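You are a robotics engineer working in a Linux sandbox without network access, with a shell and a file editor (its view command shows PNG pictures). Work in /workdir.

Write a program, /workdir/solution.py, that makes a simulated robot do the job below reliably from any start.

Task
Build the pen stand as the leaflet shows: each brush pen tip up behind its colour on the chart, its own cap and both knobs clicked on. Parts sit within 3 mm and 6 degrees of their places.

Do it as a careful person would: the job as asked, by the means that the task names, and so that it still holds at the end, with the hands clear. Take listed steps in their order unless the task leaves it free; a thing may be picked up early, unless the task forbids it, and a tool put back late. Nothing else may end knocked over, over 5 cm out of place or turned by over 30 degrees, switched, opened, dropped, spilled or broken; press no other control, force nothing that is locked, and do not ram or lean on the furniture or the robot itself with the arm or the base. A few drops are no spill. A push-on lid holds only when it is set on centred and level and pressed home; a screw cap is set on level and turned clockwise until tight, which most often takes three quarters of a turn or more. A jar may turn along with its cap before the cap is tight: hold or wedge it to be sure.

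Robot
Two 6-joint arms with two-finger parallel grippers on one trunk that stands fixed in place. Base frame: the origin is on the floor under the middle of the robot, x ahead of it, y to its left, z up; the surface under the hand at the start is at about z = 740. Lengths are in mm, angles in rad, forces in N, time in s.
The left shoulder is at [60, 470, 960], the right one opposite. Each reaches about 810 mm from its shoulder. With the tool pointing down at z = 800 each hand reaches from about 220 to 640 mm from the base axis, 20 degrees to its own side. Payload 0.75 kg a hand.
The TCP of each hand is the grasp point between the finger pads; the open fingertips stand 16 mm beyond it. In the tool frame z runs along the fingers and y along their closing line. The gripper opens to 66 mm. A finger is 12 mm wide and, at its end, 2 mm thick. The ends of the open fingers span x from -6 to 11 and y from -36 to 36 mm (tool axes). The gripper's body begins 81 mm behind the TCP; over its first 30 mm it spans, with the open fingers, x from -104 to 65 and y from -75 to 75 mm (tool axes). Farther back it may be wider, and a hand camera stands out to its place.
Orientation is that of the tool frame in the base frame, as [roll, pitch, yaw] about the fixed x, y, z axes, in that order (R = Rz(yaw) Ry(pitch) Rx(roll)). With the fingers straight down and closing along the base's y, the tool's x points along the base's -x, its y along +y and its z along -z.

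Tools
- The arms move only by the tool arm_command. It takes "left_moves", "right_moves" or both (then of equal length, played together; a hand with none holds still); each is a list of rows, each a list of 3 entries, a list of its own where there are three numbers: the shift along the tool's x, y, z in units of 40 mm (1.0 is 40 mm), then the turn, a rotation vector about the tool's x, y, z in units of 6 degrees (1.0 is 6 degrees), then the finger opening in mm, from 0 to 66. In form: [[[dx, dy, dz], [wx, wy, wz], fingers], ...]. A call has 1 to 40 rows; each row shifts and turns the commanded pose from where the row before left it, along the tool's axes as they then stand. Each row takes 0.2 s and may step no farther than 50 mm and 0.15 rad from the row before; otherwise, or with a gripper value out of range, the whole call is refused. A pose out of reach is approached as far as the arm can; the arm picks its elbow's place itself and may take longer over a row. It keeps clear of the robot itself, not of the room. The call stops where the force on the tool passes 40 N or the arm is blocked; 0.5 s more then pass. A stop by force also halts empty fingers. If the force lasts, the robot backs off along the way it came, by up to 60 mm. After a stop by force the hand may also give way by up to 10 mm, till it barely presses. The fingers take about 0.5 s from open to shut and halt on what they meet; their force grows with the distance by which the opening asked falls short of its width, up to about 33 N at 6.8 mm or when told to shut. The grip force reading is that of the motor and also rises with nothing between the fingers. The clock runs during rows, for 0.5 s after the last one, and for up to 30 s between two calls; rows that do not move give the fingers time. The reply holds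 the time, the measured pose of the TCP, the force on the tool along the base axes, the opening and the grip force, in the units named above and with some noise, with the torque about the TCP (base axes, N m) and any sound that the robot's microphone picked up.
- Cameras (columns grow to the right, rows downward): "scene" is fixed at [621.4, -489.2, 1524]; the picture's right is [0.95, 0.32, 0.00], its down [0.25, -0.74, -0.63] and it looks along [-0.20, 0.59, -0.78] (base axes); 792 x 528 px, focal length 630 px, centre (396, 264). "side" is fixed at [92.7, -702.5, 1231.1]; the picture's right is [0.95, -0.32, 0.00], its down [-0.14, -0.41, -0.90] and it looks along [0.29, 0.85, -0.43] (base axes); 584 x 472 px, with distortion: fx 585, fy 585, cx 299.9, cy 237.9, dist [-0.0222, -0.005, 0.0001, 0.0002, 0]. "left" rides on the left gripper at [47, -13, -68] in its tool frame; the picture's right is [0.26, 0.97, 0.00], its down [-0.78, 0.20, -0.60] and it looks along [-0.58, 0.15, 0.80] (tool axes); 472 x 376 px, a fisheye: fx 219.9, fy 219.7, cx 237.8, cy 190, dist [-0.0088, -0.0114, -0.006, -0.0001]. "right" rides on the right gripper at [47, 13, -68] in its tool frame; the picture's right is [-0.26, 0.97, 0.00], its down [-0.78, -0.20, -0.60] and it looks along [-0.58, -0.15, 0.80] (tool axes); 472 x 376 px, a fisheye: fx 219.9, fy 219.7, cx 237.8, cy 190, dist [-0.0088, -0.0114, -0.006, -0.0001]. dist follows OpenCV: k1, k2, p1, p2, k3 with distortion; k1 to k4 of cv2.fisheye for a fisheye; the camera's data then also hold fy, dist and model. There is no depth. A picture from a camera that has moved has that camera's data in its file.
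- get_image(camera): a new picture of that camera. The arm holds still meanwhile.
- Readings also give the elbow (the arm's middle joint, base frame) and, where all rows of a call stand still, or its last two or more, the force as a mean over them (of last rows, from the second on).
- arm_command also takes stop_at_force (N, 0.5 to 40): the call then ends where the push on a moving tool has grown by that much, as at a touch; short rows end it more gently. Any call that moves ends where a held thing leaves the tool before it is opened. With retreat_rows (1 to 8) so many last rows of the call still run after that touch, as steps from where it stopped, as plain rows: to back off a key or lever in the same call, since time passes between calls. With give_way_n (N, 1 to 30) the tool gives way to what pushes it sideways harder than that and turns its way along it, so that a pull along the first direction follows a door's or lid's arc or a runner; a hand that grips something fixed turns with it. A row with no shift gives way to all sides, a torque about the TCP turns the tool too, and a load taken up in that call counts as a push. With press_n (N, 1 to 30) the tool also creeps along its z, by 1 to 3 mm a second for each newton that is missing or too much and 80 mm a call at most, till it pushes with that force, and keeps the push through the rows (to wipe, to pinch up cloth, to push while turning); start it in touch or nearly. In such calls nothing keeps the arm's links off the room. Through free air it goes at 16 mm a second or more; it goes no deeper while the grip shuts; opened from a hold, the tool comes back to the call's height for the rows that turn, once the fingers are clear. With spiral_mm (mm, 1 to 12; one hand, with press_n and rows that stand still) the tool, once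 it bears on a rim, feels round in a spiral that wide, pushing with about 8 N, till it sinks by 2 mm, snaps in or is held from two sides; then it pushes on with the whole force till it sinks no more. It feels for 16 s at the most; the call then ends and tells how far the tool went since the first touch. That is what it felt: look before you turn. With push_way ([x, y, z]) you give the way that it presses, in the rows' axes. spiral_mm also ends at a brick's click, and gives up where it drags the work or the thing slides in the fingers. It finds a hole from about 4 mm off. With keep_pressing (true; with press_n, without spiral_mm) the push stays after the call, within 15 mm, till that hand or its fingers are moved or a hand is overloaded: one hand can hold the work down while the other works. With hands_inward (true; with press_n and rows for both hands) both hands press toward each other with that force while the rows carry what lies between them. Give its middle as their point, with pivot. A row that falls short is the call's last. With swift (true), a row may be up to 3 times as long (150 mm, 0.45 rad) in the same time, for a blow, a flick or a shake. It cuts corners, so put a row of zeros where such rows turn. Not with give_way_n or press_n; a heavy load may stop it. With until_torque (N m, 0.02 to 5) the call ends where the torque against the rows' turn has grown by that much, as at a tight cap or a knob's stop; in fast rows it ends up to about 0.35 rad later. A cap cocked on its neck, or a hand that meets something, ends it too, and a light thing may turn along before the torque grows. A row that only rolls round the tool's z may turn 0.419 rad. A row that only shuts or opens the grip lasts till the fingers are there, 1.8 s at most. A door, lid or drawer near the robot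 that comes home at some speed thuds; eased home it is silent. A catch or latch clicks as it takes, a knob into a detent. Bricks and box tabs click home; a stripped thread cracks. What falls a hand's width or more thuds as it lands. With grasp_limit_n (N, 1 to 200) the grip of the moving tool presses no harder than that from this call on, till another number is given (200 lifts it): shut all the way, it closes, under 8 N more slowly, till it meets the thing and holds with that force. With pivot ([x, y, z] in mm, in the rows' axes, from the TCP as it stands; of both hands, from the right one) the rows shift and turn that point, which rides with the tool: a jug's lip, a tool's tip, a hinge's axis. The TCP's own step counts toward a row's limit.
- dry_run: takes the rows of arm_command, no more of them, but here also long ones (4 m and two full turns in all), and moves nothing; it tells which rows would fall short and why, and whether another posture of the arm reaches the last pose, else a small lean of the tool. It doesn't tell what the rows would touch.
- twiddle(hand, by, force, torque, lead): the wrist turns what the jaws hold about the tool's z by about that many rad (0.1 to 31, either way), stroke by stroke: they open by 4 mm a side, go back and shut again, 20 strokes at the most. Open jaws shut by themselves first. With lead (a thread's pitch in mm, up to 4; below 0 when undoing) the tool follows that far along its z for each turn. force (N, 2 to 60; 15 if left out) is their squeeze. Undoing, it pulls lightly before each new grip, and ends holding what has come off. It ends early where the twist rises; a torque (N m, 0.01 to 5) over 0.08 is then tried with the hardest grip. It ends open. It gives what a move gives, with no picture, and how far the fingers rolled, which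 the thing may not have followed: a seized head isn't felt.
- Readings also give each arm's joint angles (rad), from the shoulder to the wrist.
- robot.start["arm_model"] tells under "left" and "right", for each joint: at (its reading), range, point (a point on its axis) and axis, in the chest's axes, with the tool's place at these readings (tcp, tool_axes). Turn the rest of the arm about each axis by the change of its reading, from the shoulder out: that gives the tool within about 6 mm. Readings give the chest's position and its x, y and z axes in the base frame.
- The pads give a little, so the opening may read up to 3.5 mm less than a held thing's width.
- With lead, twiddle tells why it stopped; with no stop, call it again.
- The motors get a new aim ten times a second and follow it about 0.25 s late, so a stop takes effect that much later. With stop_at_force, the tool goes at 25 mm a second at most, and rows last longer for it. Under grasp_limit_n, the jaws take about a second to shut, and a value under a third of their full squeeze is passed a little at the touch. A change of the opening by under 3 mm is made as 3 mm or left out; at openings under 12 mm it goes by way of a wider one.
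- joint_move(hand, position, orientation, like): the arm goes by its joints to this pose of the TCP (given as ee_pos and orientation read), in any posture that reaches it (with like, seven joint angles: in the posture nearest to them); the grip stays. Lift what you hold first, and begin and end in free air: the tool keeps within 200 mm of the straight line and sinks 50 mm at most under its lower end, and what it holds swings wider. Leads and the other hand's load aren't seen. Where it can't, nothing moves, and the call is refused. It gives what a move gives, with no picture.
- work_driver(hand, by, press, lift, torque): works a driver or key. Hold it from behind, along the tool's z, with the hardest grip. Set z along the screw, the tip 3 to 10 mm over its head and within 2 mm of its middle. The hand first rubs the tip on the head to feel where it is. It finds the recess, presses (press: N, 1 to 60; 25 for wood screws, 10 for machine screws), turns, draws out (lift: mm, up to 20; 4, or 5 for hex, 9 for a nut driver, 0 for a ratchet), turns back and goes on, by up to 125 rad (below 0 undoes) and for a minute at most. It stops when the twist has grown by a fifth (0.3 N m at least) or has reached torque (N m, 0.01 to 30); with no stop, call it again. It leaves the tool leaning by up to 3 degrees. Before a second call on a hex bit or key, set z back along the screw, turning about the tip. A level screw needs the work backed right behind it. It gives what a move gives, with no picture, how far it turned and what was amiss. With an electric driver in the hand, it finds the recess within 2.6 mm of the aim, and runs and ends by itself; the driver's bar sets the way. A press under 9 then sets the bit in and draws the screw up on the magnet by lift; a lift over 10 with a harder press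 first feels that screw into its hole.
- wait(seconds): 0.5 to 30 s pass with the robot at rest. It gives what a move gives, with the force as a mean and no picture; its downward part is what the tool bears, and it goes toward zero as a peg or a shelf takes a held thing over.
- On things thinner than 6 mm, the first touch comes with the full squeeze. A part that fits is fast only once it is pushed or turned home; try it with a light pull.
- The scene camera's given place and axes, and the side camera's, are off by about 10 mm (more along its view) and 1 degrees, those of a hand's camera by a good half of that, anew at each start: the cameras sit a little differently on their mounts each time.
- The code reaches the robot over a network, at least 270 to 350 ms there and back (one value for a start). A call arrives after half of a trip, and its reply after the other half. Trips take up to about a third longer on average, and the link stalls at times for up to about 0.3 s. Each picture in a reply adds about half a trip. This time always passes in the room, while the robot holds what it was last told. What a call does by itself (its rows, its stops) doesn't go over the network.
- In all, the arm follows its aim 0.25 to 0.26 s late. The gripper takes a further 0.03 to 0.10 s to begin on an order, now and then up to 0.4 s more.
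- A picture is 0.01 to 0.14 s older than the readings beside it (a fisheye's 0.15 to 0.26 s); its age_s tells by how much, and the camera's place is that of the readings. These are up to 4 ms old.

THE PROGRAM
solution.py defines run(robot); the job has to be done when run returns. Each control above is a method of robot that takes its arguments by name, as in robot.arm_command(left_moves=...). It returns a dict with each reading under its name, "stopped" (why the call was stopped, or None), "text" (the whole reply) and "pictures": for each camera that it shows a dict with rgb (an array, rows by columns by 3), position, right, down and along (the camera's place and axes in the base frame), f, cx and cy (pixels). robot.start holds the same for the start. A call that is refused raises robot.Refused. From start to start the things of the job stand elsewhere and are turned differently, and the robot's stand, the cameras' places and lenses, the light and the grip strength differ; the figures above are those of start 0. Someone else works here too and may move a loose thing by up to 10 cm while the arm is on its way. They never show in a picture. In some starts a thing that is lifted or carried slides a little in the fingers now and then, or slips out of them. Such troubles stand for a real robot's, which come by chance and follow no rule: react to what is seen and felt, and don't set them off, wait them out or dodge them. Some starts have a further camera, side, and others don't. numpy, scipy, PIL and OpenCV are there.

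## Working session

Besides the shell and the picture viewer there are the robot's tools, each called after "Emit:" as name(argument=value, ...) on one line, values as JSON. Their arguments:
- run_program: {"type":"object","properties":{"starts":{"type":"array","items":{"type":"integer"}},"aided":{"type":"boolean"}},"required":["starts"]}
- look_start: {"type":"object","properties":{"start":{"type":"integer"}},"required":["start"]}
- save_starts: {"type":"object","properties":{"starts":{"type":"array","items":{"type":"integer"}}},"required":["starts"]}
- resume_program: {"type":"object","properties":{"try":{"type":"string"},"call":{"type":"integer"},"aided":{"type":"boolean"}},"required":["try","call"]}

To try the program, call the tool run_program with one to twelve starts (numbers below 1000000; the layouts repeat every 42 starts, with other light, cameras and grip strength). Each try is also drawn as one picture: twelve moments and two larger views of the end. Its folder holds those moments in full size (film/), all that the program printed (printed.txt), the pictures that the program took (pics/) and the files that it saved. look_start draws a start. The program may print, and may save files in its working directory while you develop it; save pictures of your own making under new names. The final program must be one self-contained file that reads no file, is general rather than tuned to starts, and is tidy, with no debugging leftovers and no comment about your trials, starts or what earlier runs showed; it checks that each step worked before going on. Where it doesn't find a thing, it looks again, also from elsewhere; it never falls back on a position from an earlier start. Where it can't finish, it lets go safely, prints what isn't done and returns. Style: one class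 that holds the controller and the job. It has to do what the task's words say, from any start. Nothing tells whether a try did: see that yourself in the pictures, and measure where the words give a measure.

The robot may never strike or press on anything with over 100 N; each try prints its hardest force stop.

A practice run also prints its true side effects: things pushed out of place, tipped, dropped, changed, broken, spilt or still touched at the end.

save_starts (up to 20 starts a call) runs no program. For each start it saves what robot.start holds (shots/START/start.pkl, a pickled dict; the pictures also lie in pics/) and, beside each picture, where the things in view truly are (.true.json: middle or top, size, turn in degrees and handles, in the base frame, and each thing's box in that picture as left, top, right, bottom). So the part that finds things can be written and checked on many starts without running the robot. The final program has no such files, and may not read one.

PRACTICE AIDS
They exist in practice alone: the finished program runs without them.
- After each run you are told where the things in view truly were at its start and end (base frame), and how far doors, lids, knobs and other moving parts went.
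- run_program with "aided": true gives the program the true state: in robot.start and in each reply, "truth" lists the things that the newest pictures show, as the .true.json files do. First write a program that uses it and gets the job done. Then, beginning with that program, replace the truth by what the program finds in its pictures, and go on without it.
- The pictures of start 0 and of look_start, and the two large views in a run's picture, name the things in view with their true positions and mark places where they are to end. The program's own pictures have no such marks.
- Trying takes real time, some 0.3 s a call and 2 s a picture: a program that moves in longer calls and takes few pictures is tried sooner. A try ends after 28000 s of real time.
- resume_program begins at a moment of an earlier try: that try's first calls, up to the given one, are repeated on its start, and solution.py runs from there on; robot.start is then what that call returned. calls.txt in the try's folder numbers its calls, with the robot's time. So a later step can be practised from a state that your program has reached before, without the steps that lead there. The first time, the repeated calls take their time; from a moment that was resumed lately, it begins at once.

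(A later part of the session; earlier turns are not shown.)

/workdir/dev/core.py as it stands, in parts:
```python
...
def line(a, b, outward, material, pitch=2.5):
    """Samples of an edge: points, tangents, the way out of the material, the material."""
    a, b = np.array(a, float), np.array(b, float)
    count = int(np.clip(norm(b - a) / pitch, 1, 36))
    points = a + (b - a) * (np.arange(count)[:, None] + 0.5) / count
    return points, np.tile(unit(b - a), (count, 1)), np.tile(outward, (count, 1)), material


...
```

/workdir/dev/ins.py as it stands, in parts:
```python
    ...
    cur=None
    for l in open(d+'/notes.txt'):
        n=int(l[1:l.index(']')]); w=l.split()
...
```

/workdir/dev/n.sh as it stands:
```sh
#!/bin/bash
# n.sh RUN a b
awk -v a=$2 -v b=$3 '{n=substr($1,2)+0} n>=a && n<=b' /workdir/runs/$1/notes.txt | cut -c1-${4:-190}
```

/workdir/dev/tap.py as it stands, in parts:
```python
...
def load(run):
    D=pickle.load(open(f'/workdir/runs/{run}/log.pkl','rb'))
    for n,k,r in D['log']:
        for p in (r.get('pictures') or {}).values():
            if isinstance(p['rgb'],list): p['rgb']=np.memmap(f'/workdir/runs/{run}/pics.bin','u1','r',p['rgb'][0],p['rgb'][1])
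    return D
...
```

```bash
cd /workdir; cat src/c_pictures.py
```

```text
# ---------------------------------------------------------------- pictures

def project(view, points):
    """Pixels of points given in the axes of a fisheye camera."""
    lens = view.lens
    x, y, z = np.moveaxis(points, -1, 0)
    radius = np.hypot(x, y) + 1e-9
    angle = np.minimum(np.arctan2(radius, z), 1.35)
    scale, square = 0.0, angle * angle
    for k in (*lens["dist"][::-1], 1):
        scale = scale * square + float(k)
    scale *= angle / radius
    return np.stack([lens["cx"] + lens["f"] * x * scale,
                     lens["cy"] + lens["fy"] * y * scale], -1)


def framed(view, pixels):
    """Which pixels lie well within the picture and its circle."""
    height, width = view.rgb.shape[:2]
    u, v = pixels[..., 0], pixels[..., 1]
    return ((u > 4) & (u < width - 5) & (v > 4) & (v < height - 5)
            & (np.hypot(u - view.lens["cx"], v - view.lens["cy"]) < 225))


def sample(image, pixels, how=cv2.INTER_LINEAR):
    pixels = np.float32(pixels)
    return cv2.remap(image, pixels[..., 0], pixels[..., 1], how)


def imaged(view, edges, pose):
    """Edge samples in the picture: pixels, outward normals, and how pixels follow a motion."""
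    pixels = project(view, apply(pose, edges.points))
    slopes = np.stack([project(view, apply(pose, edges.points + step)) - pixels
                       for step in 0.01 * np.eye(3)], -1) / 0.01
    along = unit(np.einsum("nij,nj->ni", slopes, edges.tangents))
    normals = along[:, ::-1] * (1, -1)
    normals *= np.sign(np.einsum("ni,nij,nj->n", normals, slopes, edges.outward))[:, None]
    return pixels, normals, np.concatenate([slopes, np.cross(edges.points[:, None], slopes)], 2)


def edge_offsets(view, pixels, normals, materials, reach):
    """How far out each edge truly lies, and how strong it is there."""
    steps = np.arange(-reach - 1, reach + 1.1, 0.5)
    across = pixels[:, None] + normals[:, None] * steps[:, None]
    along = (normals[:, ::-1] * (1, -1))[:, None]
    colours = sum(sample(view.rgb, across + d * along, cv2.INTER_CUBIC) for d in (-0.8, 0, 0.8))
    change = (colours[:, :-2] - colours[:, 2:]) / 3
    drop = np.einsum("nsc,nc->ns", change, [TINT[material] for material in materials])
    either = ~np.isin(materials, BY_TINT_ALONE)
    drop[either] = np.maximum(drop, 0.3 * norm(change, axis=2))[either]
    before, here, after = drop[:, :-2], drop[:, 1:-1], drop[:, 2:]
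    steps = steps[2:-2]
    peaks = here * ((here >= before) & (here >= after))
    best = np.arange(len(pixels)), np.argmax(peaks * np.exp(-(steps / reach) ** 2), 1)
    bend = np.minimum(before[best] - 2 * here[best] + after[best], -1e-6)
    between_steps = np.clip((before[best] - after[best]) / (2 * bend), -1, 1)
    return steps[best[1]] + 0.5 * between_steps, peaks[best]


@lru_cache(maxsize=18)
def slope_map(view, material, blur):
    """The way in which a material's tint drops at each pixel, about 1 long at an edge."""
    level = cv2.GaussianBlur(view.rgb @ np.float32(TINT[material]), (0, 0), blur)
    slope = -np.dstack([cv2.Sobel(level, -1, 1, 0), cv2.Sobel(level, -1, 0, 1)]) / 8
    return slope / (norm(slope, axis=2, keepdims=True) + 12 / blur)


RANDOM = np.random.default_rng(0)


def rough_fit(view, edges, pose, cov):
    """The likely motion that lays the edges on the picture, by ever narrower random search."""
    pixels, normals, slopes = imaged(view, edges, pose)
    root = np.linalg.cholesky(cov)
    _, sizes, ways = np.linalg.svd((slopes @ root).reshape(-1, 6), full_matrices=False)
    sizes /= np.sqrt(len(pixels))
    if sizes[0] < 1.2:
        return np.zeros(6)
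    root = root @ ways.T
    chosen = np.linspace(0, len(pixels) - 1, min(len(pixels), 110)).astype(int)
    count = int(np.clip(150 * np.prod(np.maximum(sizes / 1.5, 1)), 400, 15000))
    guesses = 1.3 * RANDOM.standard_normal((count, 6))
    for blur, scatter in ((2.5, 2.5), (2.5, 1.5), (1.2, 0.8), (1.2, 0.0)):
        steps = guesses @ root.T
        turns = Rotation.from_rotvec(steps[:, 3:]).as_matrix()
        moved = edges.points[chosen] @ turns.transpose(0, 2, 1) + steps[:, None, :3]
        at = project(view, np.float32(apply(pose, moved)))
        score = -0.006 * (guesses ** 2).sum(1)
        for material in set(edges.materials[chosen]):
            mine = edges.materials[chosen] == material
            found, shade = ((sample(slope_map(view, tint, blur), at[:, mine])
                             * normals[chosen[mine]]).sum(2) for tint in (material, "dark"))
            if material not in BY_TINT_ALONE:
                found = np.maximum(found, 0.6 * abs(shade))
            score += found.sum(1) / len(chosen)
        best = guesses[np.argsort(-score)[:12]]
        noise = np.minimum(0.5, scatter / sizes) * RANDOM.standard_normal((40, 12, 6))
        guesses = np.r_[best, (best + noise).reshape(-1, 6)]
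    return root @ best[0]


# Besides its motion, the fit of a thing allows for flaws of the picture, in pixels:
# a slip either way, bloom and, as sheen eats into its colours, the size of a round part.
FLAWS = np.diag(1 / np.array([0.15, 0.15, 0.35, 0.3]) ** 2)
EDGE_NOISE = 0.5


def design_matrix(edges, pixels, normals, slopes):
    """How the edges' offsets follow the motion and the flaws."""
    spokes = pixels - pixels.mean(0)
    growth = edges.round * (normals * spokes).sum(1) / norm(spokes, axis=1).mean()
    return np.c_[np.einsum("ni,nij->nj", normals, slopes), normals, np.ones(len(normals)), growth]


def information(design, weights):
    """What edges of these weights tell about the motion alone."""
    data = design.T @ (design * weights[:, None]) / EDGE_NOISE ** 2
    return data[:6, :6] - data[:6, 6:] @ inv(data[6:, 6:] + FLAWS) @ data[6:, :6]


def fine_fit(view, edges, pose, cov, step, trust=1.0):
    """Refines a motion. Also gives its information matrix and the share of edges found."""
    prior = block_diag(inv(cov), FLAWS) * EDGE_NOISE ** 2 / trust
    for reach in (4, 3, 2, 2):
        pixels, normals, slopes = imaged(view, edges, pose @ motion(step))
        offsets, strength = edge_offsets(view, pixels, normals, edges.materials, reach)
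        design, change = design_matrix(edges, pixels, normals, slopes), np.zeros(10)
        for scale in (reach / 2, reach / 3, reach / 4):
            weights = (np.clip((strength - 3) / 10, 0, 1)
                       / (1 + ((offsets - design @ change) / scale) ** 2))
            change = np.linalg.solve(design.T @ (design * weights[:, None]) + prior,
                                     design.T @ (weights * offsets) - prior[:, :6] @ step)
        step = step + change[:6]
    change[6:] = np.clip(change[6:], -0.8, 0.8)
    found = (strength > 4) & (abs(offsets - design @ change) < 0.9)
    sides = sample(view.rgb, pixels[:, None] + normals[:, None] * np.array([[-2], [2]]))
    burnt = ~found & (sides[..., :2].min((1, 2)) > 235)
    share = np.average(found, weights=edges.worth * (1 - 0.9 * burnt))
    return step, information(design, trust * weights), share


def within(values, low, high, fringe):
    """1 from low to high, fading to 0 over a fringe."""
    return np.clip(1 + np.minimum(values - low, high - values) / fringe, 0, 1)


@lru_cache(maxsize=130)
def likeness(view, material):
    """How much each pixel looks like a material, from 0 to 255."""
    red, green, blue = rgb = np.moveaxis(view.rgb / view.cast, 2, 0)
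    value = rgb.max(0)
    saturation = (value - rgb.min(0)) / (value + 15)
    if material == "cream":
        like = np.minimum((red + green) / 2 / np.percentile(value, 95), 1)
    elif material == "black":
        like = within(value / view.brightness, 0, 0.55, 0.25) * within(saturation, 0, 0.15, 0.1)
    else:
        hue = np.degrees(np.arctan2(0.866 * (green - blue), red - (green + blue) / 2))
        plain, burnt = (within((hue - low + 90) % 360 - 90, 0, high - low, 7)
                        * within(saturation, palest, fullest, 0.1)
                        for low, high, palest, fullest in HUES[material])
        pale = within((view.rgb / view.white).max(2), 0.95, 9, 0.25)
        like = np.maximum(0.8 * pale * burnt, plain)
    return np.uint8(255 * like)


def evidence(views, material, points):
    """How much the views show a material at each of a table of points, from 0 to 1."""
    total, count = np.zeros((2, *points.shape[:2]), np.float32)
    for view in views:
        back = np.float32(inv(view.pose))
        pixels = project(view, apply(back, np.float32(points)))
        free = sample(view.free, pixels)
        total += sample(likeness(view, material), pixels) * free
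        count += free
    return total / (255 * (count + 0.3))


def resemblance(shape, pose, views):
    """How well the colours in the views agree with a shape at a pose."""
    return sum(weight * evidence(views, material, apply(pose, points)[None]).mean()
               for material, weight, points in shape.spots)


def hollowness(view, face):
    """The logarithm of how much brighter the rim of a cap's end shows than its middle."""
    middle, rim = (sample(view.rgb, project(view, apply(face, ring(radius, 0, 24)))[None]).max(2)
                   for radius in (2.5, 6.3))
    return np.log((np.median(rim) + 10) / (middle.mean() + 10))


# The part of the table that is searched.
CELL = 3.0
GRID = np.stack(np.meshgrid(np.arange(180, 820, CELL), np.arange(-560, 520, CELL), TABLE,
                            indexing="ij"), -1)[:, :, 0]


def candidates(shape, views, near, roam):
    """Resting poses in which a shape agrees with the colours in the views, best first."""
    levels, found = {}, []
    unlikely = (norm(GRID[..., :2] - near, axis=2) / roam) ** 2
    rows, columns = unlikely.shape
    for rest in shape.rests:
        upright = shape.round and rest[2, 2] > 0.9
        best, yaws = np.zeros((2, rows, columns), np.float32)
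        for yaw in radians(np.arange(0, 1 if upright else 360, 10 if shape.round else 3)):
            score = np.zeros_like(best)
            for material, weight, points in shape.spots:
                for x, y, z in apply(turn("z", yaw) @ rest, points):
                    height = 6 * max(round(z / 6), 0)
                    if (material, height) not in levels:
                        level = evidence(views, material, GRID + (0, 0, height))
                        levels[material, height] = np.pad(level, 60)
                    i, j = 60 + round(x / CELL), 60 + round(y / CELL)
                    level = levels[material, height][i:i + rows, j:j + columns]
                    score += weight / len(points) * level
            yaws[score > best], best = yaw, np.maximum(score, best)
        peaks = np.argwhere((best == cv2.dilate(best, np.ones((7, 7)))) & (best > 0.08))
        best = best + 0.1 * (rest is shape.rests[0]) - unlikely
        found += [(best[i, j], shift(*GRID[i, j]) @ turn("z", yaws[i, j]) @ rest)
                  for i, j in peaks]
    return sorted(found, key=lambda pair: -pair[0])
```

```bash
cd /workdir; dev/n.sh 027_start19 70 125 170 | head -70; cat dev/calls.py; cat dev/probe.py | head -40
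```

```text
[70]  track r 0.99 [0.92] [-0.2 -0.0 0.6 0.2 0.7 0.0] doubt 0.62 w 16.40 true [574, 34, 806] t1 est [565.0 36.7 807.2]
[73]   above [0.1 -0.8 0.7 -0.4 -0.1 0.1] F [-7.0 -7.3 1.3]
[74]   down [-1.5 -0.8 7.7 -0.5 0.4 0.1] F [-0.1 -1.1 1.2]
[75]   down [-0.3 -0.1 3.2 0.0 0.2 -0.4] F [0.8 1.7 2.8]
[76]   down [-0.2 0.6 0.0 0.1 -0.0 0.0] F [-4.8 -5.0 3.3]
[77]   down [0.3 1.2 0.0 0.3 -0.1 0.1] F [-7.4 -6.8 5.1]
[81] plan pillar take  left grip 27.00 [0.4 0.0 40.7] lean 27.09 q [40.0 59.0 49.0 2.0 45.0 -5.0] gape 16 cost 1.43
[84]  look l pillar 0.95 true [575, 39, 787] t0 est [565.8 40.8 788.7]
[86]  look l pillar 0.95 true [575, 39, 787] t0 est [565.7 40.8 789.0]
[90]  track l [0.91] [-1.0 0.2 -0.9 0.0 -0.1 0.0] doubt 1.84 w 16.60 true [575, 38, 816] t1 est [565.9 40.0 818.6]
[90] plan pillar put GOAL left grip 26.91 [1.5 -0.2 41.6] lean 26.82 q [32.0 42.0 83.0 -31.0 41.0 70.0] gape 16 cost 1.05
[92]  track l 1.00 [0.88, 0.83, 0.76, 0.68] [-0.9 0.2 -1.1 -0.0 0.0 0.0] doubt 0.57 w 16.60 true [571, 230, 825] t1 est [561.6 232.9 826.2]
[94]  track l 1.00 [0.82, 0.77, 0.7, 0.61] [-0.8 0.2 -1.1 -0.0 0.1 0.0] doubt 0.52 w 16.60 true [569, 230, 810] t1 est [560.0 232.4 810.9]
[98]   above [0.6 0.4 0.6 -0.0 -0.1 0.3] F [-1.3 1.0 -0.4]
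[99]   down [1.3 0.6 13.5 0.2 -0.2 -0.0] F [1.1 -0.2 1.5]
[100]   down [2.2 0.4 12.7 0.1 -0.4 -0.2] F [-0.4 -0.1 7.0]
[101]    TEXT ['the left tool went since the first touch: [-1.8, -1.9, -2.7]']
[102]  track l 0.99 [0.85, 0.8, 0.71, 0.63] [2.4 0.3 1.0 -0.1 -4.2 0.0] doubt 0.70 w 16.60 true [569, 228, 799] t7 est [561.0 231.1 800.0]
[102]   felt [3.4 -0.6 12.2 1.2 -4.4 0.5] F [-0.7 0.6 6.3]
[104]  track l 1.00 [0.85, 0.79, 0.71, 0.65] [2.9 0.3 1.2 0.0 -5.4 0.0] doubt 0.65 w 16.60 true [565, 219, 804] t7 est [556.1 222.5 805.2]
[111]   above [-0.9 1.7 -3.2 -0.0 0.2 -0.1] F [-1.2 1.3 1.3]
[112]   down [0.3 1.0 12.4 0.1 -0.1 -0.1] F [-7.2 4.5 6.5]
[113]    TEXT ['the left tool went since the first touch: [0.5, -1.1, -13.0]', 'stopped in row 2 (left hand): it sank and bears again, or is held from two sides; the comm
[114]  track l 0.93 [0.73, 0.68, 0.6] [2.2 0.4 1.3 0.1 -4.2 0.0] doubt 0.87 w 16.60 true [570, 230, 787] t0 est [561.2 232.4 787.4]
[114]   felt [0.2 -0.1 -0.5 -0.2 1.2 -0.3] F [-4.9 3.7 4.3]
[115]   down [1.4 0.6 -0.9 0.4 -0.3 0.2] F [-2.3 0.1 10.1]
[120]  seated l pillar 0.96 0.93 False true [570, 230, 787] t0 est [560.7 232.6 787.7]
[122]  seated l pillar 0.96 0.91 False true [570, 230, 787] t0 est [560.5 232.6 788.0]
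[125]  seated r pillar 0.98 0.94 False true [570, 230, 787] t0 est [560.8 232.5 787.6]
[125] === done pillar 275
[125] plan pillar take  right grip 27.00 [0.4 0.0 40.7] lean 26.80 q [10.0 38.0 94.0 36.0 49.0 -105.0] gape 16 cost 1.11
import sys; sys.path[:0]=['/workdir/dev']
from tap import *
D=load(sys.argv[1]); a,b=map(int,sys.argv[2].split('-')); base=D.get('base',0)
for i,(n,k,r) in enumerate(D['log'],1+base):
    if a<=i<=b and n!='get_image':
        for h in HANDS:
            if h+'_moves' in k or k.get('hand')==h or n=='wait':
                m=k.get(h+'_moves',[]); s=np.sum([x[0] for x in m],0)*40 if m else 0
                print(i,h[0],len(m),'sum',np.round(s,1),'open',m and m[-1][2],{x:y for x,y in k.items() if 'moves' not in x},'t',r['time'],'pos',r[h+'_ee_pos'],'F',r[h+'_ft_force'],'w',r[h+'_gripper_width'],r[h+'_grip_force'],(r['stopped'] or '')[:60])
                if len(sys.argv)>3: print('    ',[l for l in r['text'].splitlines() if not l.startswith(('left','right','chest','time'))])
def T(robot,tag,keys=('foot','pillar')):
    r=robot.get_image(camera='scene')
    print(tag,' | '.join(f"{[round(v) for v in t['centre']]} t{t.get('tilt')}" for t in r.get('truth') or [] if t['name'].endswith(keys)))
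def still(robot,hand,w,n=4,**k):
    r=robot.arm_command(**{hand+'_moves':[[[0,0,0],[0,0,0],w]]*n},**k); print('  w',r[hand+'_gripper_width'],r[hand+'_grip_force'],r.get('heard')); return r
```

```bash
cd /workdir; dev/n.sh 027_start19 125 175 170 | head -60; python3 dev/calls.py 027_start19 140-165 | cut -c1-230
```

```text
[125]  seated r pillar 0.98 0.94 False true [570, 230, 787] t0 est [560.8 232.5 787.6]
[125] === done pillar 275
[125] plan pillar take  right grip 27.00 [0.4 0.0 40.7] lean 26.80 q [10.0 38.0 94.0 36.0 49.0 -105.0] gape 16 cost 1.11
[127]  look r pillar 0.94 true [517, -305, 776] t0 est [508.4 -303.0 776.1]
[129]  look r pillar 0.96 true [517, -305, 776] t0 est [508.4 -303.1 776.1]
[137]  track r [0.88] [-0.2 -0.2 1.6 -0.3 0.6 0.0] doubt 1.56 w 16.60 true [514, -306, 819] t0 est [505.6 -303.0 819.9]
[137] plan pillar put GOAL right grip 27.63 [0.2 0.0 39.1] lean 27.52 q [40.0 62.0 44.0 4.0 47.0 -8.0] gape 16 cost 1.68
[139]  track r 1.00 [0.91] [-0.2 -0.2 1.6 -0.3 0.8 -0.0] doubt 0.62 w 16.60 true [575, -27, 821] t1 est [566.4 -24.3 822.1]
[141]  track r 1.00 [0.93] [-0.4 -0.2 1.6 -0.2 1.1 -0.0] doubt 0.58 w 16.60 true [575, -30, 805] t0 est [566.4 -27.4 806.0]
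[141]   above [-0.7 -0.2 2.0 -0.4 0.6 0.2] F [-1.2 0.0 2.3]
[142]   down [1.7 0.6 14.9 0.0 -0.1 -0.3] F [8.5 7.0 -2.4]
[143]   down [1.6 0.6 13.2 0.1 -0.1 -0.3] F [7.1 6.0 -1.5]
[144]   down [1.0 0.8 12.0 0.1 -0.2 0.1] F [3.3 3.7 3.3]
[145]    TEXT ['the right tool went since the first touch: [0.3, -0.1, -12.3]', 'stopped in row 2 (right hand): it sank and bears again, or is held from two sides; the co
[146]  track r 1.00 [0.94] [-1.5 -0.2 2.0 -0.2 2.5 -0.0] doubt 0.95 w 16.60 true [577, -29, 787] t2 est [567.8 -26.8 788.2]
[146]   felt [0.8 0.6 0.2 -0.1 0.4 -0.0] F [0.0 -0.1 4.4]
[147]   down [0.8 0.6 -0.3 0.4 -0.3 -0.2] F [1.9 2.5 6.4]
[152]  seated r pillar 0.36 0.39 False true [592, -11, 787] t0 est [569.2 -26.3 788.1]
[154]  seated r pillar 0.46 0.47 False true [596, -24, 789] t1 est [569.2 -26.3 788.1]
[157]  seated l pillar 0.35 0.37 False true [598, -54, 773] t90 est [574.3 -27.1 789.2]
[157] TROUBLE the pillar is not where it should be
[164]  find pillar 3 0.00
140 r 3 sum [13.7 -0.2 16.4] open 0.0 {} t 301.7 pos [571.5, -22.2, 811.9] F [-1.2, 0.0, 2.3] w 16.6 27.3 
142 r 3 sum [-12.    1.3 -11.2] open 0.0 {} t 303.8 pos [573.3, -21.6, 808.9] F [8.5, 7.0, -2.4] w 16.6 27.1 
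143 r 2 sum [ 1.6 -0.6  2.6] open 0.0 {} t 305.0 pos [573.2, -21.5, 807.3] F [7.1, 6.0, -1.5] w 16.6 26.5 
144 r 2 sum [8.4 0.8 9.4] open 0.0 {} t 306.3 pos [572.6, -21.3, 806.1] F [3.3, 3.7, 3.3] w 16.6 26.8 
145 r 2 sum [-0. -0.  0.] open 0.0 {'press_n': 4, 'spiral_mm': 3, 'push_way': [0.4721441145101689, -0.0032202359338770825, 0.8815154934622185]} t 311.1 pos [572.9, -21.1, 793.8] F [-4.8, -4.6, -0.5] w 16.6 26.7 stopped in row 2 (r
147 r 2 sum [3.5 0.6 3.9] open 0.0 {} t 312.9 pos [573.1, -20.8, 793.5] F [1.9, 2.5, 6.4] w 16.6 27.1 
148 r 2 sum [-12.6  -2.5 -12.5] open 0.0 {} t 314.2 pos [572.8, -21.0, 793.7] F [1.0, 1.5, -2.4] w 16.6 27.0 
149 r 4 sum [0. 0. 0.] open 0.0 {'grasp_limit_n': 2} t 315.9 pos [573.1, -20.6, 794.1] F [5.5, 5.3, -2.8] w 17.4 3.4 
150 r 4 sum [0. 0. 0.] open 34.0 {'grasp_limit_n': 200} t 318.2 pos [573.0, -20.7, 794.6] F [2.7, 2.9, -2.7] w 34.4 0.0 
151 r 7 sum [-16.3  -3.4 -60.5] open 34.0 {} t 320.5 pos [563.4, -33.9, 853.1] F [7.0, 6.3, -2.2] w 34.4 0.1 
153 r 3 sum [  4.9   2.5 -56.8] open 66.0 {} t 322.8 pos [536.7, -58.5, 900.0] F [5.6, 5.9, -1.1] w 65.9 0.0 
155 r 12 sum [ 215.5 -175.9 -196.2] open 66.0 {} t 326.8 pos [347.5, -329.4, 999.2] F [4.0, 1.1, 0.3] w 65.9 0.0 
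156 l 15 sum [-205.2 -250.2  254.1] open 66.0 {} t 330.9 pos [561.0, -4.5, 862.6] F [-7.5, 6.9, -0.2] w 65.9 0.0 
158 l 15 sum [ 213.   237.5 -262.4] open 66.0 {} t 335.5 pos [341.7, 320.9, 1000.3] F [4.0, -2.5, 0.4] w 65.9 0.0 
159 r 11 sum [-166.9  224.7  181.5] open 66.0 {} t 338.6 pos [515.4, -76.8, 873.0] F [-4.4, -5.2, 0.4] w 65.9 0.0 
161 r 4 sum [-37.5  21.4  29.2] open 66.0 {} t 341.0 pos [550.6, -39.4, 864.7] F [-2.5, -2.5, 1.9] w 65.9 0.2 
163 r 4 sum [ 23.1  63.3 -23.4] open 66.0 {} t 343.2 pos [495.3, 8.2, 868.5] F [-4.6, -7.1, -0.2] w 65.9 0.2 
165 r 6 sum [ -22.4 -133.7  -49.8] open 66.0 {} t 347.0 pos [546.3, -118.5, 910.6] F [5.7, 5.4, 0.0] w 65.9 0.1 
```

```bash
cd /workdir; grep -H -E "TROUBLE .*not where" runs/02[3-7]_*/notes.txt | sed 's#runs/##; s#/notes.txt##; s/TROUBLE the//; s/is not where it should be//' | awk '{printf "%s | ", $0} END{print ""}' | cut -c1-2500; echo; grep -H -i -E "leaves|left the|slip|thud" runs/02[0-7]_*/notes.txt | sed 's#runs/##; s#/notes.txt##' | cut -c1-150 | head -20; python3 - <<'E'
import json,glob
for f in sorted(glob.glob('/workdir/shots/9/pics/*scene*.true.json')):
    T=json.load(open(f))
    T=T if isinstance(T,list) else T.get('things',T)
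    for t in T: print({k:v for k,v in t.items() if k not in('box','handles')})
E
```

```text
026_start3:[274]  chart  | 027_start15:[582]  yellow cap  | 027_start19:[157]  pillar  | 027_start19:[326]  pillar  | 027_start24:[293]  chart  | 027_start24:[302]  chart  | 027_start24:[667]  green cap  | 027_start24:[704]  blue cap  | 027_start24:[781]  pink cap  | 027_start3:[250]  knob  | 027_start3:[542]  red pen  | 027_start3:[557]  red pen  | 027_start3:[569]  red pen  | 027_start3:[580]  red pen  | 027_start3:[824]  foot  | 027_start3:[1015]  yellow pen  | 027_start3:[1028]  yellow pen  | 027_start3:[1063]  foot  | 027_start3:[1100]  foot  | 027_start4:[337]  foot  | 027_start4:[382]  green pen  | 027_start4:[411]  blue pen  | 027_start4:[442]  purple pen  | 027_start4:[504]  pink pen  | 027_start4:[565]  orange pen  | 027_start4:[648]  green pen  | 027_start4:[837]  yellow cap  | 

024_start15:[108]    TEXT ['heard: thud, thud']
027_start0:[218]    TEXT ['stopped in row 4 (right hand): the held thing left the tool; the commanded pose is now the']
027_start0:[218] TROUBLE the right hand was stopped in row 4 (right hand): the held thing left the tool; the commanded pose is now the measured one
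027_start15:[539]    TEXT ['stopped in row 4 (left hand): the held thing left the tool; the commanded pose is now the ']
027_start15:[539] TROUBLE the left hand was stopped in row 4 (left hand): the held thing left the tool; the commanded pose is now the measured one
027_start3:[219]    TEXT ['heard: thud']
027_start3:[1019]    TEXT ['heard: thud, thud']
027_start4:[375]    TEXT ['heard: thud, thud']
027_start4:[376]    TEXT ['heard: thud', 'stopped in row 9 (left hand): the force on the tool passed its limit at 54 N (the readings']
027_start4:[440]    TEXT ['heard: thud']
027_start4:[843]    TEXT ['heard: thud']
{'name': 'pen stand foot', 'centre': [513.0, -28.0, 752.0], 'size': [294.0, 76.0, 24.0], 'yaw': -86.0, 'tilt': 0, 'foot_top_z': [740.0, 764.0]}
{'name': 'pillar', 'centre': [651.0, 16.0, 776.0], 'size': [18.0, 18.0, 72.0], 'yaw': 105.0, 'tilt': 0, 'foot_top_z': [740.0, 811.0]}
{'name': 'pillar', 'centre': [539.0, -440.0, 749.0], 'size': [18.0, 18.0, 72.0], 'yaw': 154.0, 'tilt': 90, 'foot_top_z': [736.0, 761.0]}
{'name': 'pen deck', 'centre': [407.0, -211.0, 756.0], 'size': [290.0, 32.0, 8.0], 'yaw': -97.0, 'tilt': 0, 'foot_top_z': [752.0, 760.0]}
{'name': 'colour chart', 'centre': [622.0, 164.0, 765.0], 'size': [224.0, 3.0, 40.0], 'yaw': -101.0, 'tilt': 0, 'foot_top_z': [745.0, 785.0]}
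{'name': 'red brush pen', 'centre': [374.0, 139.0, 759.0], 'size': [14.0, 14.0, 137.0], 'yaw': -96.0, 'tilt': 90, 'foot_top_z': [751.0, 766.0]}
{'name': 'orange brush pen', 'centre': [386.0, 247.0, 759.0], 'size': [14.0, 14.0, 137.0], 'yaw': -96.0, 'tilt': 90, 'foot_top_z': [751.0, 766.0]}
{'name': 'yellow brush pen', 'centre': [367.0, 67.0, 759.0], 'size': [14.0, 14.0, 137.0], 'yaw': -96.0, 'tilt': 90, 'foot_top_z': [751.0, 766.0]}
{'name': 'green brush pen', 'centre': [382.0, 211.0, 759.0], 'size': [14.0, 14.0, 137.0], 'yaw': -96.0, 'tilt': 90, 'foot_top_z': [751.0, 766.0]}
{'name': 'blue brush pen', 'centre': [389.0, 282.0, 759.0], 'size': [14.0, 14.0, 137.0], 'yaw': -96.0, 'tilt': 90, 'foot_top_z': [751.0, 766.0]}
{'name': 'purple brush pen', 'centre': [371.0, 103.0, 759.0], 'size': [14.0, 14.0, 137.0], 'yaw': -96.0, 'tilt': 90, 'foot_top_z': [751.0, 766.0]}
{'name': 'pink brush pen', 'centre': [378.0, 174.0, 759.0], 'size': [14.0, 14.0, 137.0], 'yaw': -96.0, 'tilt': 90, 'foot_top_z': [751.0, 766.0]}
{'name': 'pillar knob', 'centre': [526.0, -280.0, 765.0], 'size': [19.0, 19.0, 18.0], 'yaw': -118.0, 'tilt': 0, 'foot_top_z': [756.0, 774.0]}
{'name': 'pillar knob', 'centre': [498.0, -333.0, 765.0], 'size': [19.0, 19.0, 18.0], 'yaw': -118.0, 'tilt': 0, 'foot_top_z': [756.0, 774.0]}
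{'name': 'red brush pen cap', 'centre': [304.0, -160.0, 768.0], 'size': [17.0, 17.0, 36.0], 'yaw': -95.0, 'tilt': 0, 'foot_top_z': [750.0, 786.0]}
{'name': 'orange brush pen cap', 'centre': [276.0, -271.0, 758.0], 'size': [17.0, 17.0, 36.0], 'yaw': -77.0, 'tilt': 90, 'foot_top_z': [748.0, 768.0]}
```

```bash
cd /workdir; dev/n.sh 027_start0 208 262 150 | grep -v -E "down|above" | head -30; echo; dev/n.sh 027_start15 528 600 150 | grep -E "plan|TROU|find|odds|done"; grep -c "=== done" runs/02[3-7]_*/notes.txt | sed 's#runs/##; s#/notes.txt##' | tr '\n' ' '; ls shots/9/pics; cat dev/see.py | head -20
```

```text
[208]  seated l knob 1.28 0.98 True true [477, 214, 821] t0 est [479.0 213.9 821.5]
[208] === done knob 397
[208] plan knob take  right grip 15.00 [-0.2 0.0 19.3] lean 14.92 q [33.0 45.0 79.0 -1.0 42.0 4.0] gape 16 cost 1.00
[211]  look r knob 1.0 true [526, -168, 765] t0 est [526.9 -168.6 764.7]
[213]  look r knob 1.0 true [526, -168, 765] t0 est [527.2 -168.6 764.6]
[217]  track r [0.9] [-1.1 -0.0 -2.3 -0.0 0.4 0.0] doubt 1.54 w 17.70 true [527, -166, 798] t1 est [527.9 -166.1 797.1]
[217] plan knob put GOAL right grip 15.44 [0.8 0.0 21.6] lean 15.47 q [46.0 46.0 63.0 -0.0 55.0 1.0] gape 16 cost 0.96
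[218]    TEXT ['stopped in row 4 (right hand): the held thing left the tool; the commanded pose is now the']
[218] TROUBLE the right hand was stopped in row 4 (right hand): the held thing left the tool; the commanded pose is now the measured one
[225]  find knob 3 1.53 true [514, -114, 765] t0 est [515.1 -114.6 764.9] up 1.00
[225] plan knob take  right grip 15.00 [-0.2 0.0 19.3] lean 14.95 q [37.0 48.0 71.0 3.0 46.0 -9.0] gape 16 cost 1.04
[227]  look r knob 0.89 true [514, -114, 765] t0 est [515.1 -114.5 764.8]
[229]  look r knob 0.9 true [514, -114, 765] t0 est [515.3 -114.5 764.7]
[235]  track r [0.9] [-0.1 -0.1 -2.2 -0.1 0.1 0.0] doubt 1.61 w 17.50 true [514, -113, 799] t1 est [515.3 -113.2 797.7]
[235] plan knob put GOAL right grip 15.11 [-0.1 0.1 21.6] lean 15.24 q [42.0 50.0 55.0 13.0 65.0 -52.0] gape 16 cost 1.39
[237]  track r 0.98 0.98 [0.8, 0.8, 0.73, 0.62] [0.2 -0.1 -2.4 -0.2 0.1 0.0] doubt 0.64 w 17.50 true [475, -44, 859] t0 est [475.7 -44.3 858.2]
[239]  track r 1.00 0.99 [0.93] [0.4 -0.2 -2.7 -0.3 0.1 0.0] doubt 0.60 w 17.50 true [474, -46, 845] t0 est [475.2 -45.4 844.3]
[248]    TEXT ['heard: snap']
[253]  seated r knob 1.30 1.00 True true [475, -46, 821] t0 est [476.1 -46.4 821.0]
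[253] === done knob 464
[253] plan chart take  left grip 0.00 [-97.5 0.0 40.0] lean 0.51 q [10.0 42.0 80.0 -0.0 58.0 -76.0] gape 16 cost 0.87
[256]  look l chart 0.74 true [559, 287, 765] t0 est [561.4 287.1 765.2]
[258]  look l chart 0.83 true [559, 287, 765] t0 est [561.3 287.1 765.2]

[529] plan orange cap take  left grip 27.00 [-0.5 0.0 36.5] lean 27.00 q [65.0 42.0 87.0 -36.0 45.0 89.0] gape 16 cost 1.09
[538] plan orange cap put GOAL left grip 27.06 [-1.1 -0.0 35.7] lean 27.04 q [29.0 43.0 59.0 17.0 56.0 -40.0] gape 16 cost 1.21
[539] TROUBLE the left hand was stopped in row 4 (left hand): the held thing left the tool; the commanded pose is now the measured one
[546]  find orange cap 3 0.97 true [368, 143, 748] t90 est [367.7 139.0 748.4] up -0.01
[549] odds 2.76
[549] plan orange cap take  left grip 76.00 [-9.1 0.0 21.8] lean 14.52 q [41.0 41.0 91.0 17.0 55.0 61.0] gape 10 cost 1.64
[559] plan orange cap put GOAL left grip 76.20 [-9.9 0.0 20.9] lean 76.07 q [50.0 49.0 79.0 -95.0 61.0 125.0] gape 16 cost 2.32
[580] === done orange cap 1121
[580] plan yellow cap take  left grip 27.00 [-0.5 0.0 36.5] lean 26.77 q [53.0 47.0 74.0 30.0 46.0 -71.0] gape 16 cost 1.07
[582] TROUBLE the yellow cap is not where it should be
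[589]  find yellow cap 3 0.87  up 1.00
024_start15:0 024_start19:0 024_start28:0 024_start35:0 024_start4:0 026_start28:20 026_start3:19 027_start0:20 027_start15:20 027_start19:1 027_start24:20 027_start3:5 027_start35:20 027_start4:18 027_start9:20 000_left.json
000_left.png
000_left.true.json
000_right.json
000_right.png
000_right.true.json
000_scene.json
000_scene.png
000_scene.true.json
000_side.json
000_side.png
000_side.true.json
import sys; sys.path[:0]=['/workdir/dev']
from at import *
import util
def view_at(run,c):
    ps,D=at(run,c); n,k,r=D['log'][c-1-D.get('base',0)]; hand=k['camera']; return ps,ps.new_view(hand,unpack(r)['pictures'][hand],ps.reading)
if __name__=='__main__':
    ims=[]
    for c in map(int,sys.argv[2].split(',')):
        ps,v=view_at(sys.argv[1],c); nodes=[p for p in ps.parts if p.name in sys.argv[3].split(',') and p.local is not None]
        im=draw(ps,v,nodes); cv2.putText(im,f'{c} {v.hand}',(5,25),0,.8,(0,255,255),2); ims.append(im)
        print(c,[(p.name,ps.match(v,p,0.6)) for p in nodes])
    n=min(len(ims),2 if len(ims)<5 else 3); k=min(1,1500/(n*ims[0].shape[1]))
    util.grid('a',[cv2.resize(i,None,fx=k,fy=k,interpolation=cv2.INTER_AREA) for i in ims],n)
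```

View /workdir/shots/9/pics/000_scene.png

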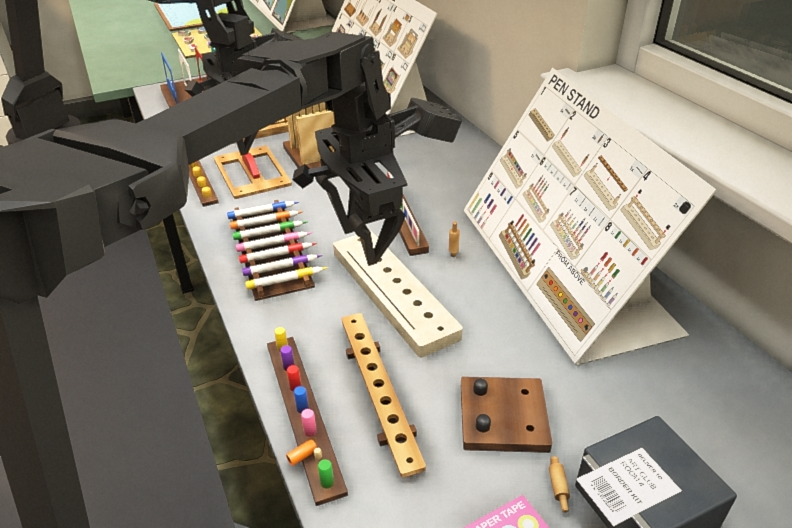

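```bash
cd /workdir; python3 - <<'E'
import json,numpy as np,cv2
c=json.load(open('shots/9/pics/000_scene.json'))
P=np.array(c['position']);R=np.array([c['right'],c['down'],c['along']])
def ray(u,v): return np.array([(u-c['cx'])/c['f'],(v-c['cy'])/c['f'],1])@R
def at(u,v,z): r=ray(u,v); return (P+r*(z-P[2])/r[2]).round()
print('pillar',at(559,484,749))
for z in(740,780,800,815,830): print(z,[at(u,v,z)[:2].tolist() for u,v in((578,447),(658,417),(737,497),(577,490))])
ims=[]
for s in range(0,42,2):
    im=cv2.imread(f'shots/{s}/pics/000_scene.png')[300:,380:]; cv2.putText(im,str(s),(5,25),0,.8,(0,0,255),2); ims.append(cv2.resize(im,None,fx=.6,fy=.6,interpolation=cv2.INTER_AREA))
ims+= [ims[0]*0]*3
cv2.imwrite('v/a.png',np.vstack([np.hstack(ims[i:i+6]) for i in range(0,24,6)]))
E
dev/n.sh 027_start9 118 150 170 | grep -E "plan|TROU|TEXT|look"
```

```text
pillar [ 532. -457.  749.]
740 [[589.0, -418.0], [714.0, -423.0], [718.0, -553.0], [551.0, -468.0]]
780 [[565.0, -439.0], [683.0, -444.0], [687.0, -566.0], [530.0, -486.0]]
800 [[554.0, -450.0], [668.0, -454.0], [671.0, -573.0], [519.0, -495.0]]
815 [[545.0, -457.0], [656.0, -462.0], [660.0, -578.0], [511.0, -502.0]]
830 [[536.0, -465.0], [645.0, -469.0], [648.0, -583.0], [503.0, -508.0]]
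[118]  look r pillar 0.92 true [539, -440, 749] t90 est [543.7 -442.0 748.5]
[119]    TEXT ['stopped in row 5 (right hand): the force on the tool passed its limit at 48 N (the reading']
[119] TROUBLE the right hand was stopped in row 5 (right hand): the force on the tool passed its limit at 48 N (the readings are from after the stop); the commanded pose 
[120] plan pillar take  right grip 76.00 [-9.1 0.0 49.8] lean 20.86 q [-1.0 34.0 106.0 21.0 21.0 94.0] gape 6 cost 16.34
[123] TROUBLE the right arm is held back
[123] plan pillar take  right grip 76.00 [-9.1 0.0 40.8] lean 14.64 q [-3.0 40.0 92.0 20.0 44.0 99.0] gape 16 cost 19.58
[124]    TEXT ['stopped in row 3 (right hand): the force on the tool passed its limit at 46 N (the reading']
[124] TROUBLE the right hand was stopped in row 3 (right hand): the force on the tool passed its limit at 46 N (the readings are from after the stop); the commanded pose 
[124] plan pillar take  right grip 64.00 [-10.1 -0.0 65.1] lean 26.64 q [-10.0 39.0 98.0 39.0 43.0 -104.0] gape 6 cost 14.16
[126]  look r pillar 0.92 true [539, -440, 749] t90 est [543.5 -441.8 748.4]
[128]  look r pillar 0.9 true [539, -440, 749] t90 est [543.6 -441.7 748.4]
[129]    TEXT ['stopped in row 6 (right hand): the force on the tool passed its limit at 45 N (the reading']
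[129] TROUBLE the right hand was stopped in row 6 (right hand): the force on the tool passed its limit at 45 N (the readings are from after the stop); the commanded pose 
[130] plan pillar take  right grip 72.00 [-8.7 0.0 68.5] lean 23.83 q [-5.0 33.0 109.0 37.0 21.0 74.0] gape 6 cost 18.64
[132]  look r pillar 0.98 true [539, -440, 749] t90 est [543.7 -441.3 748.4]
[134]  look r pillar 0.98 true [539, -440, 749] t90 est [543.4 -441.3 748.4]
[141] plan pillar put GOAL right grip 72.82 [-9.0 0.0 68.1] lean 72.75 q [53.0 54.0 79.0 -85.0 70.0 131.0] gape 16 cost 2.18
[144] TROUBLE the right arm is held back
[145] plan pillar put GOAL right grip 72.82 [-9.0 0.0 68.1] lean 72.91 q [13.0 56.0 76.0 83.0 72.0 -130.0] gape 16 cost 2.52
```

View /workdir/v/a.png

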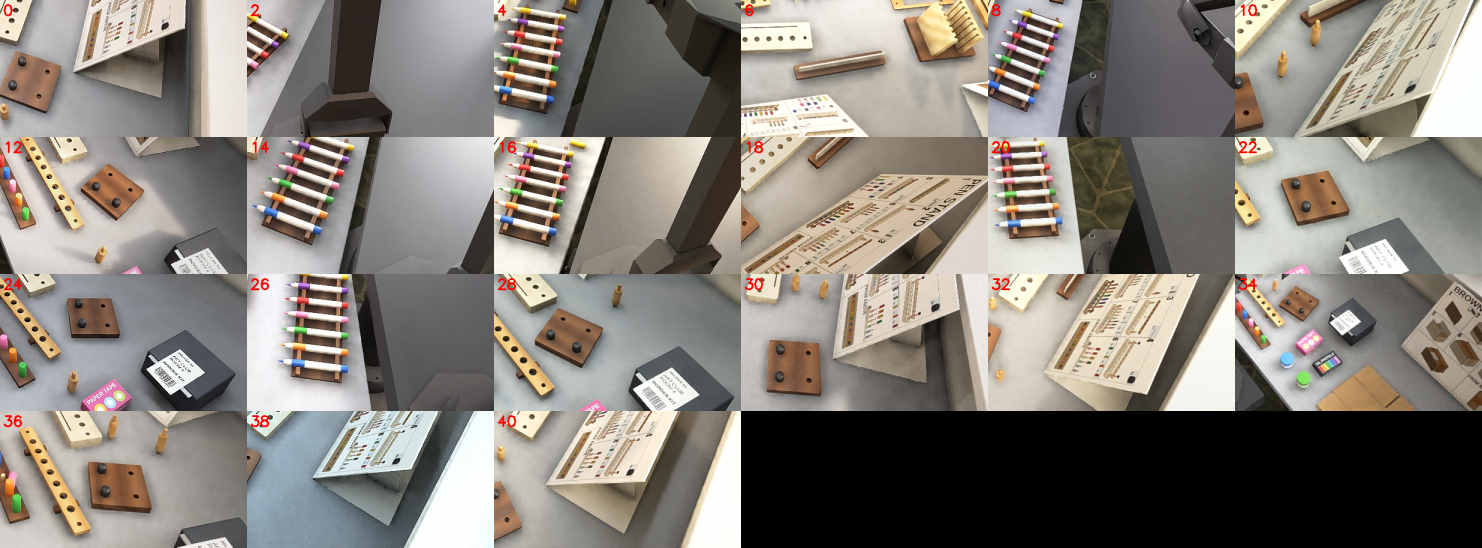

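```bash
cd /workdir; python3 - <<'E'
import json,numpy as np,cv2
tiles=[]
for s in range(60):
    c=json.load(open(f'shots/{s}/pics/000_scene.json')); T=json.load(open(f'shots/{s}/pics/000_scene.true.json'))
    T=T if isinstance(T,list) else T.get('things',T)
    f=[t for t in T if t['name']=='pen stand foot']
    if not f: continue
    fx,fy,_=f[0]['centre']
    P=np.array(c['position']);R=np.array([c['right'],c['down'],c['along']])
    X,Y=np.meshgrid(np.arange(220,-60,-2.),np.arange(-280,-620,-2.),indexing='ij')
    pts=(np.dstack([X+fx,Y+fy,X*0+820])-P)@R.T
    u=(c['cx']+c['f']*pts[...,0]/pts[...,2]).astype('f4'); v=(c['cy']+c['f']*pts[...,1]/pts[...,2]).astype('f4')
    if ((u>0)&(u<792)&(v>0)&(v<528)).mean()<0.72: continue
    im=cv2.remap(cv2.imread(f'shots/{s}/pics/000_scene.png'),u,v,1)
    cv2.line(im,(60,0),(60,90),(0,0,255),1); cv2.line(im,(60,90),(170,90),(0,0,255),1); cv2.putText(im,f'{s} {fx:.0f} {fy:.0f}',(2,135),0,.5,(0,0,255),2); tiles.append(im)
tiles=tiles[:24]; tiles+=[tiles[0]*0]*(-len(tiles)%8)
cv2.imwrite('v/a.png',np.vstack([np.hstack(tiles[i:i+8]) for i in range(0,len(tiles),8)]))
E
```

```text
(no output)
```

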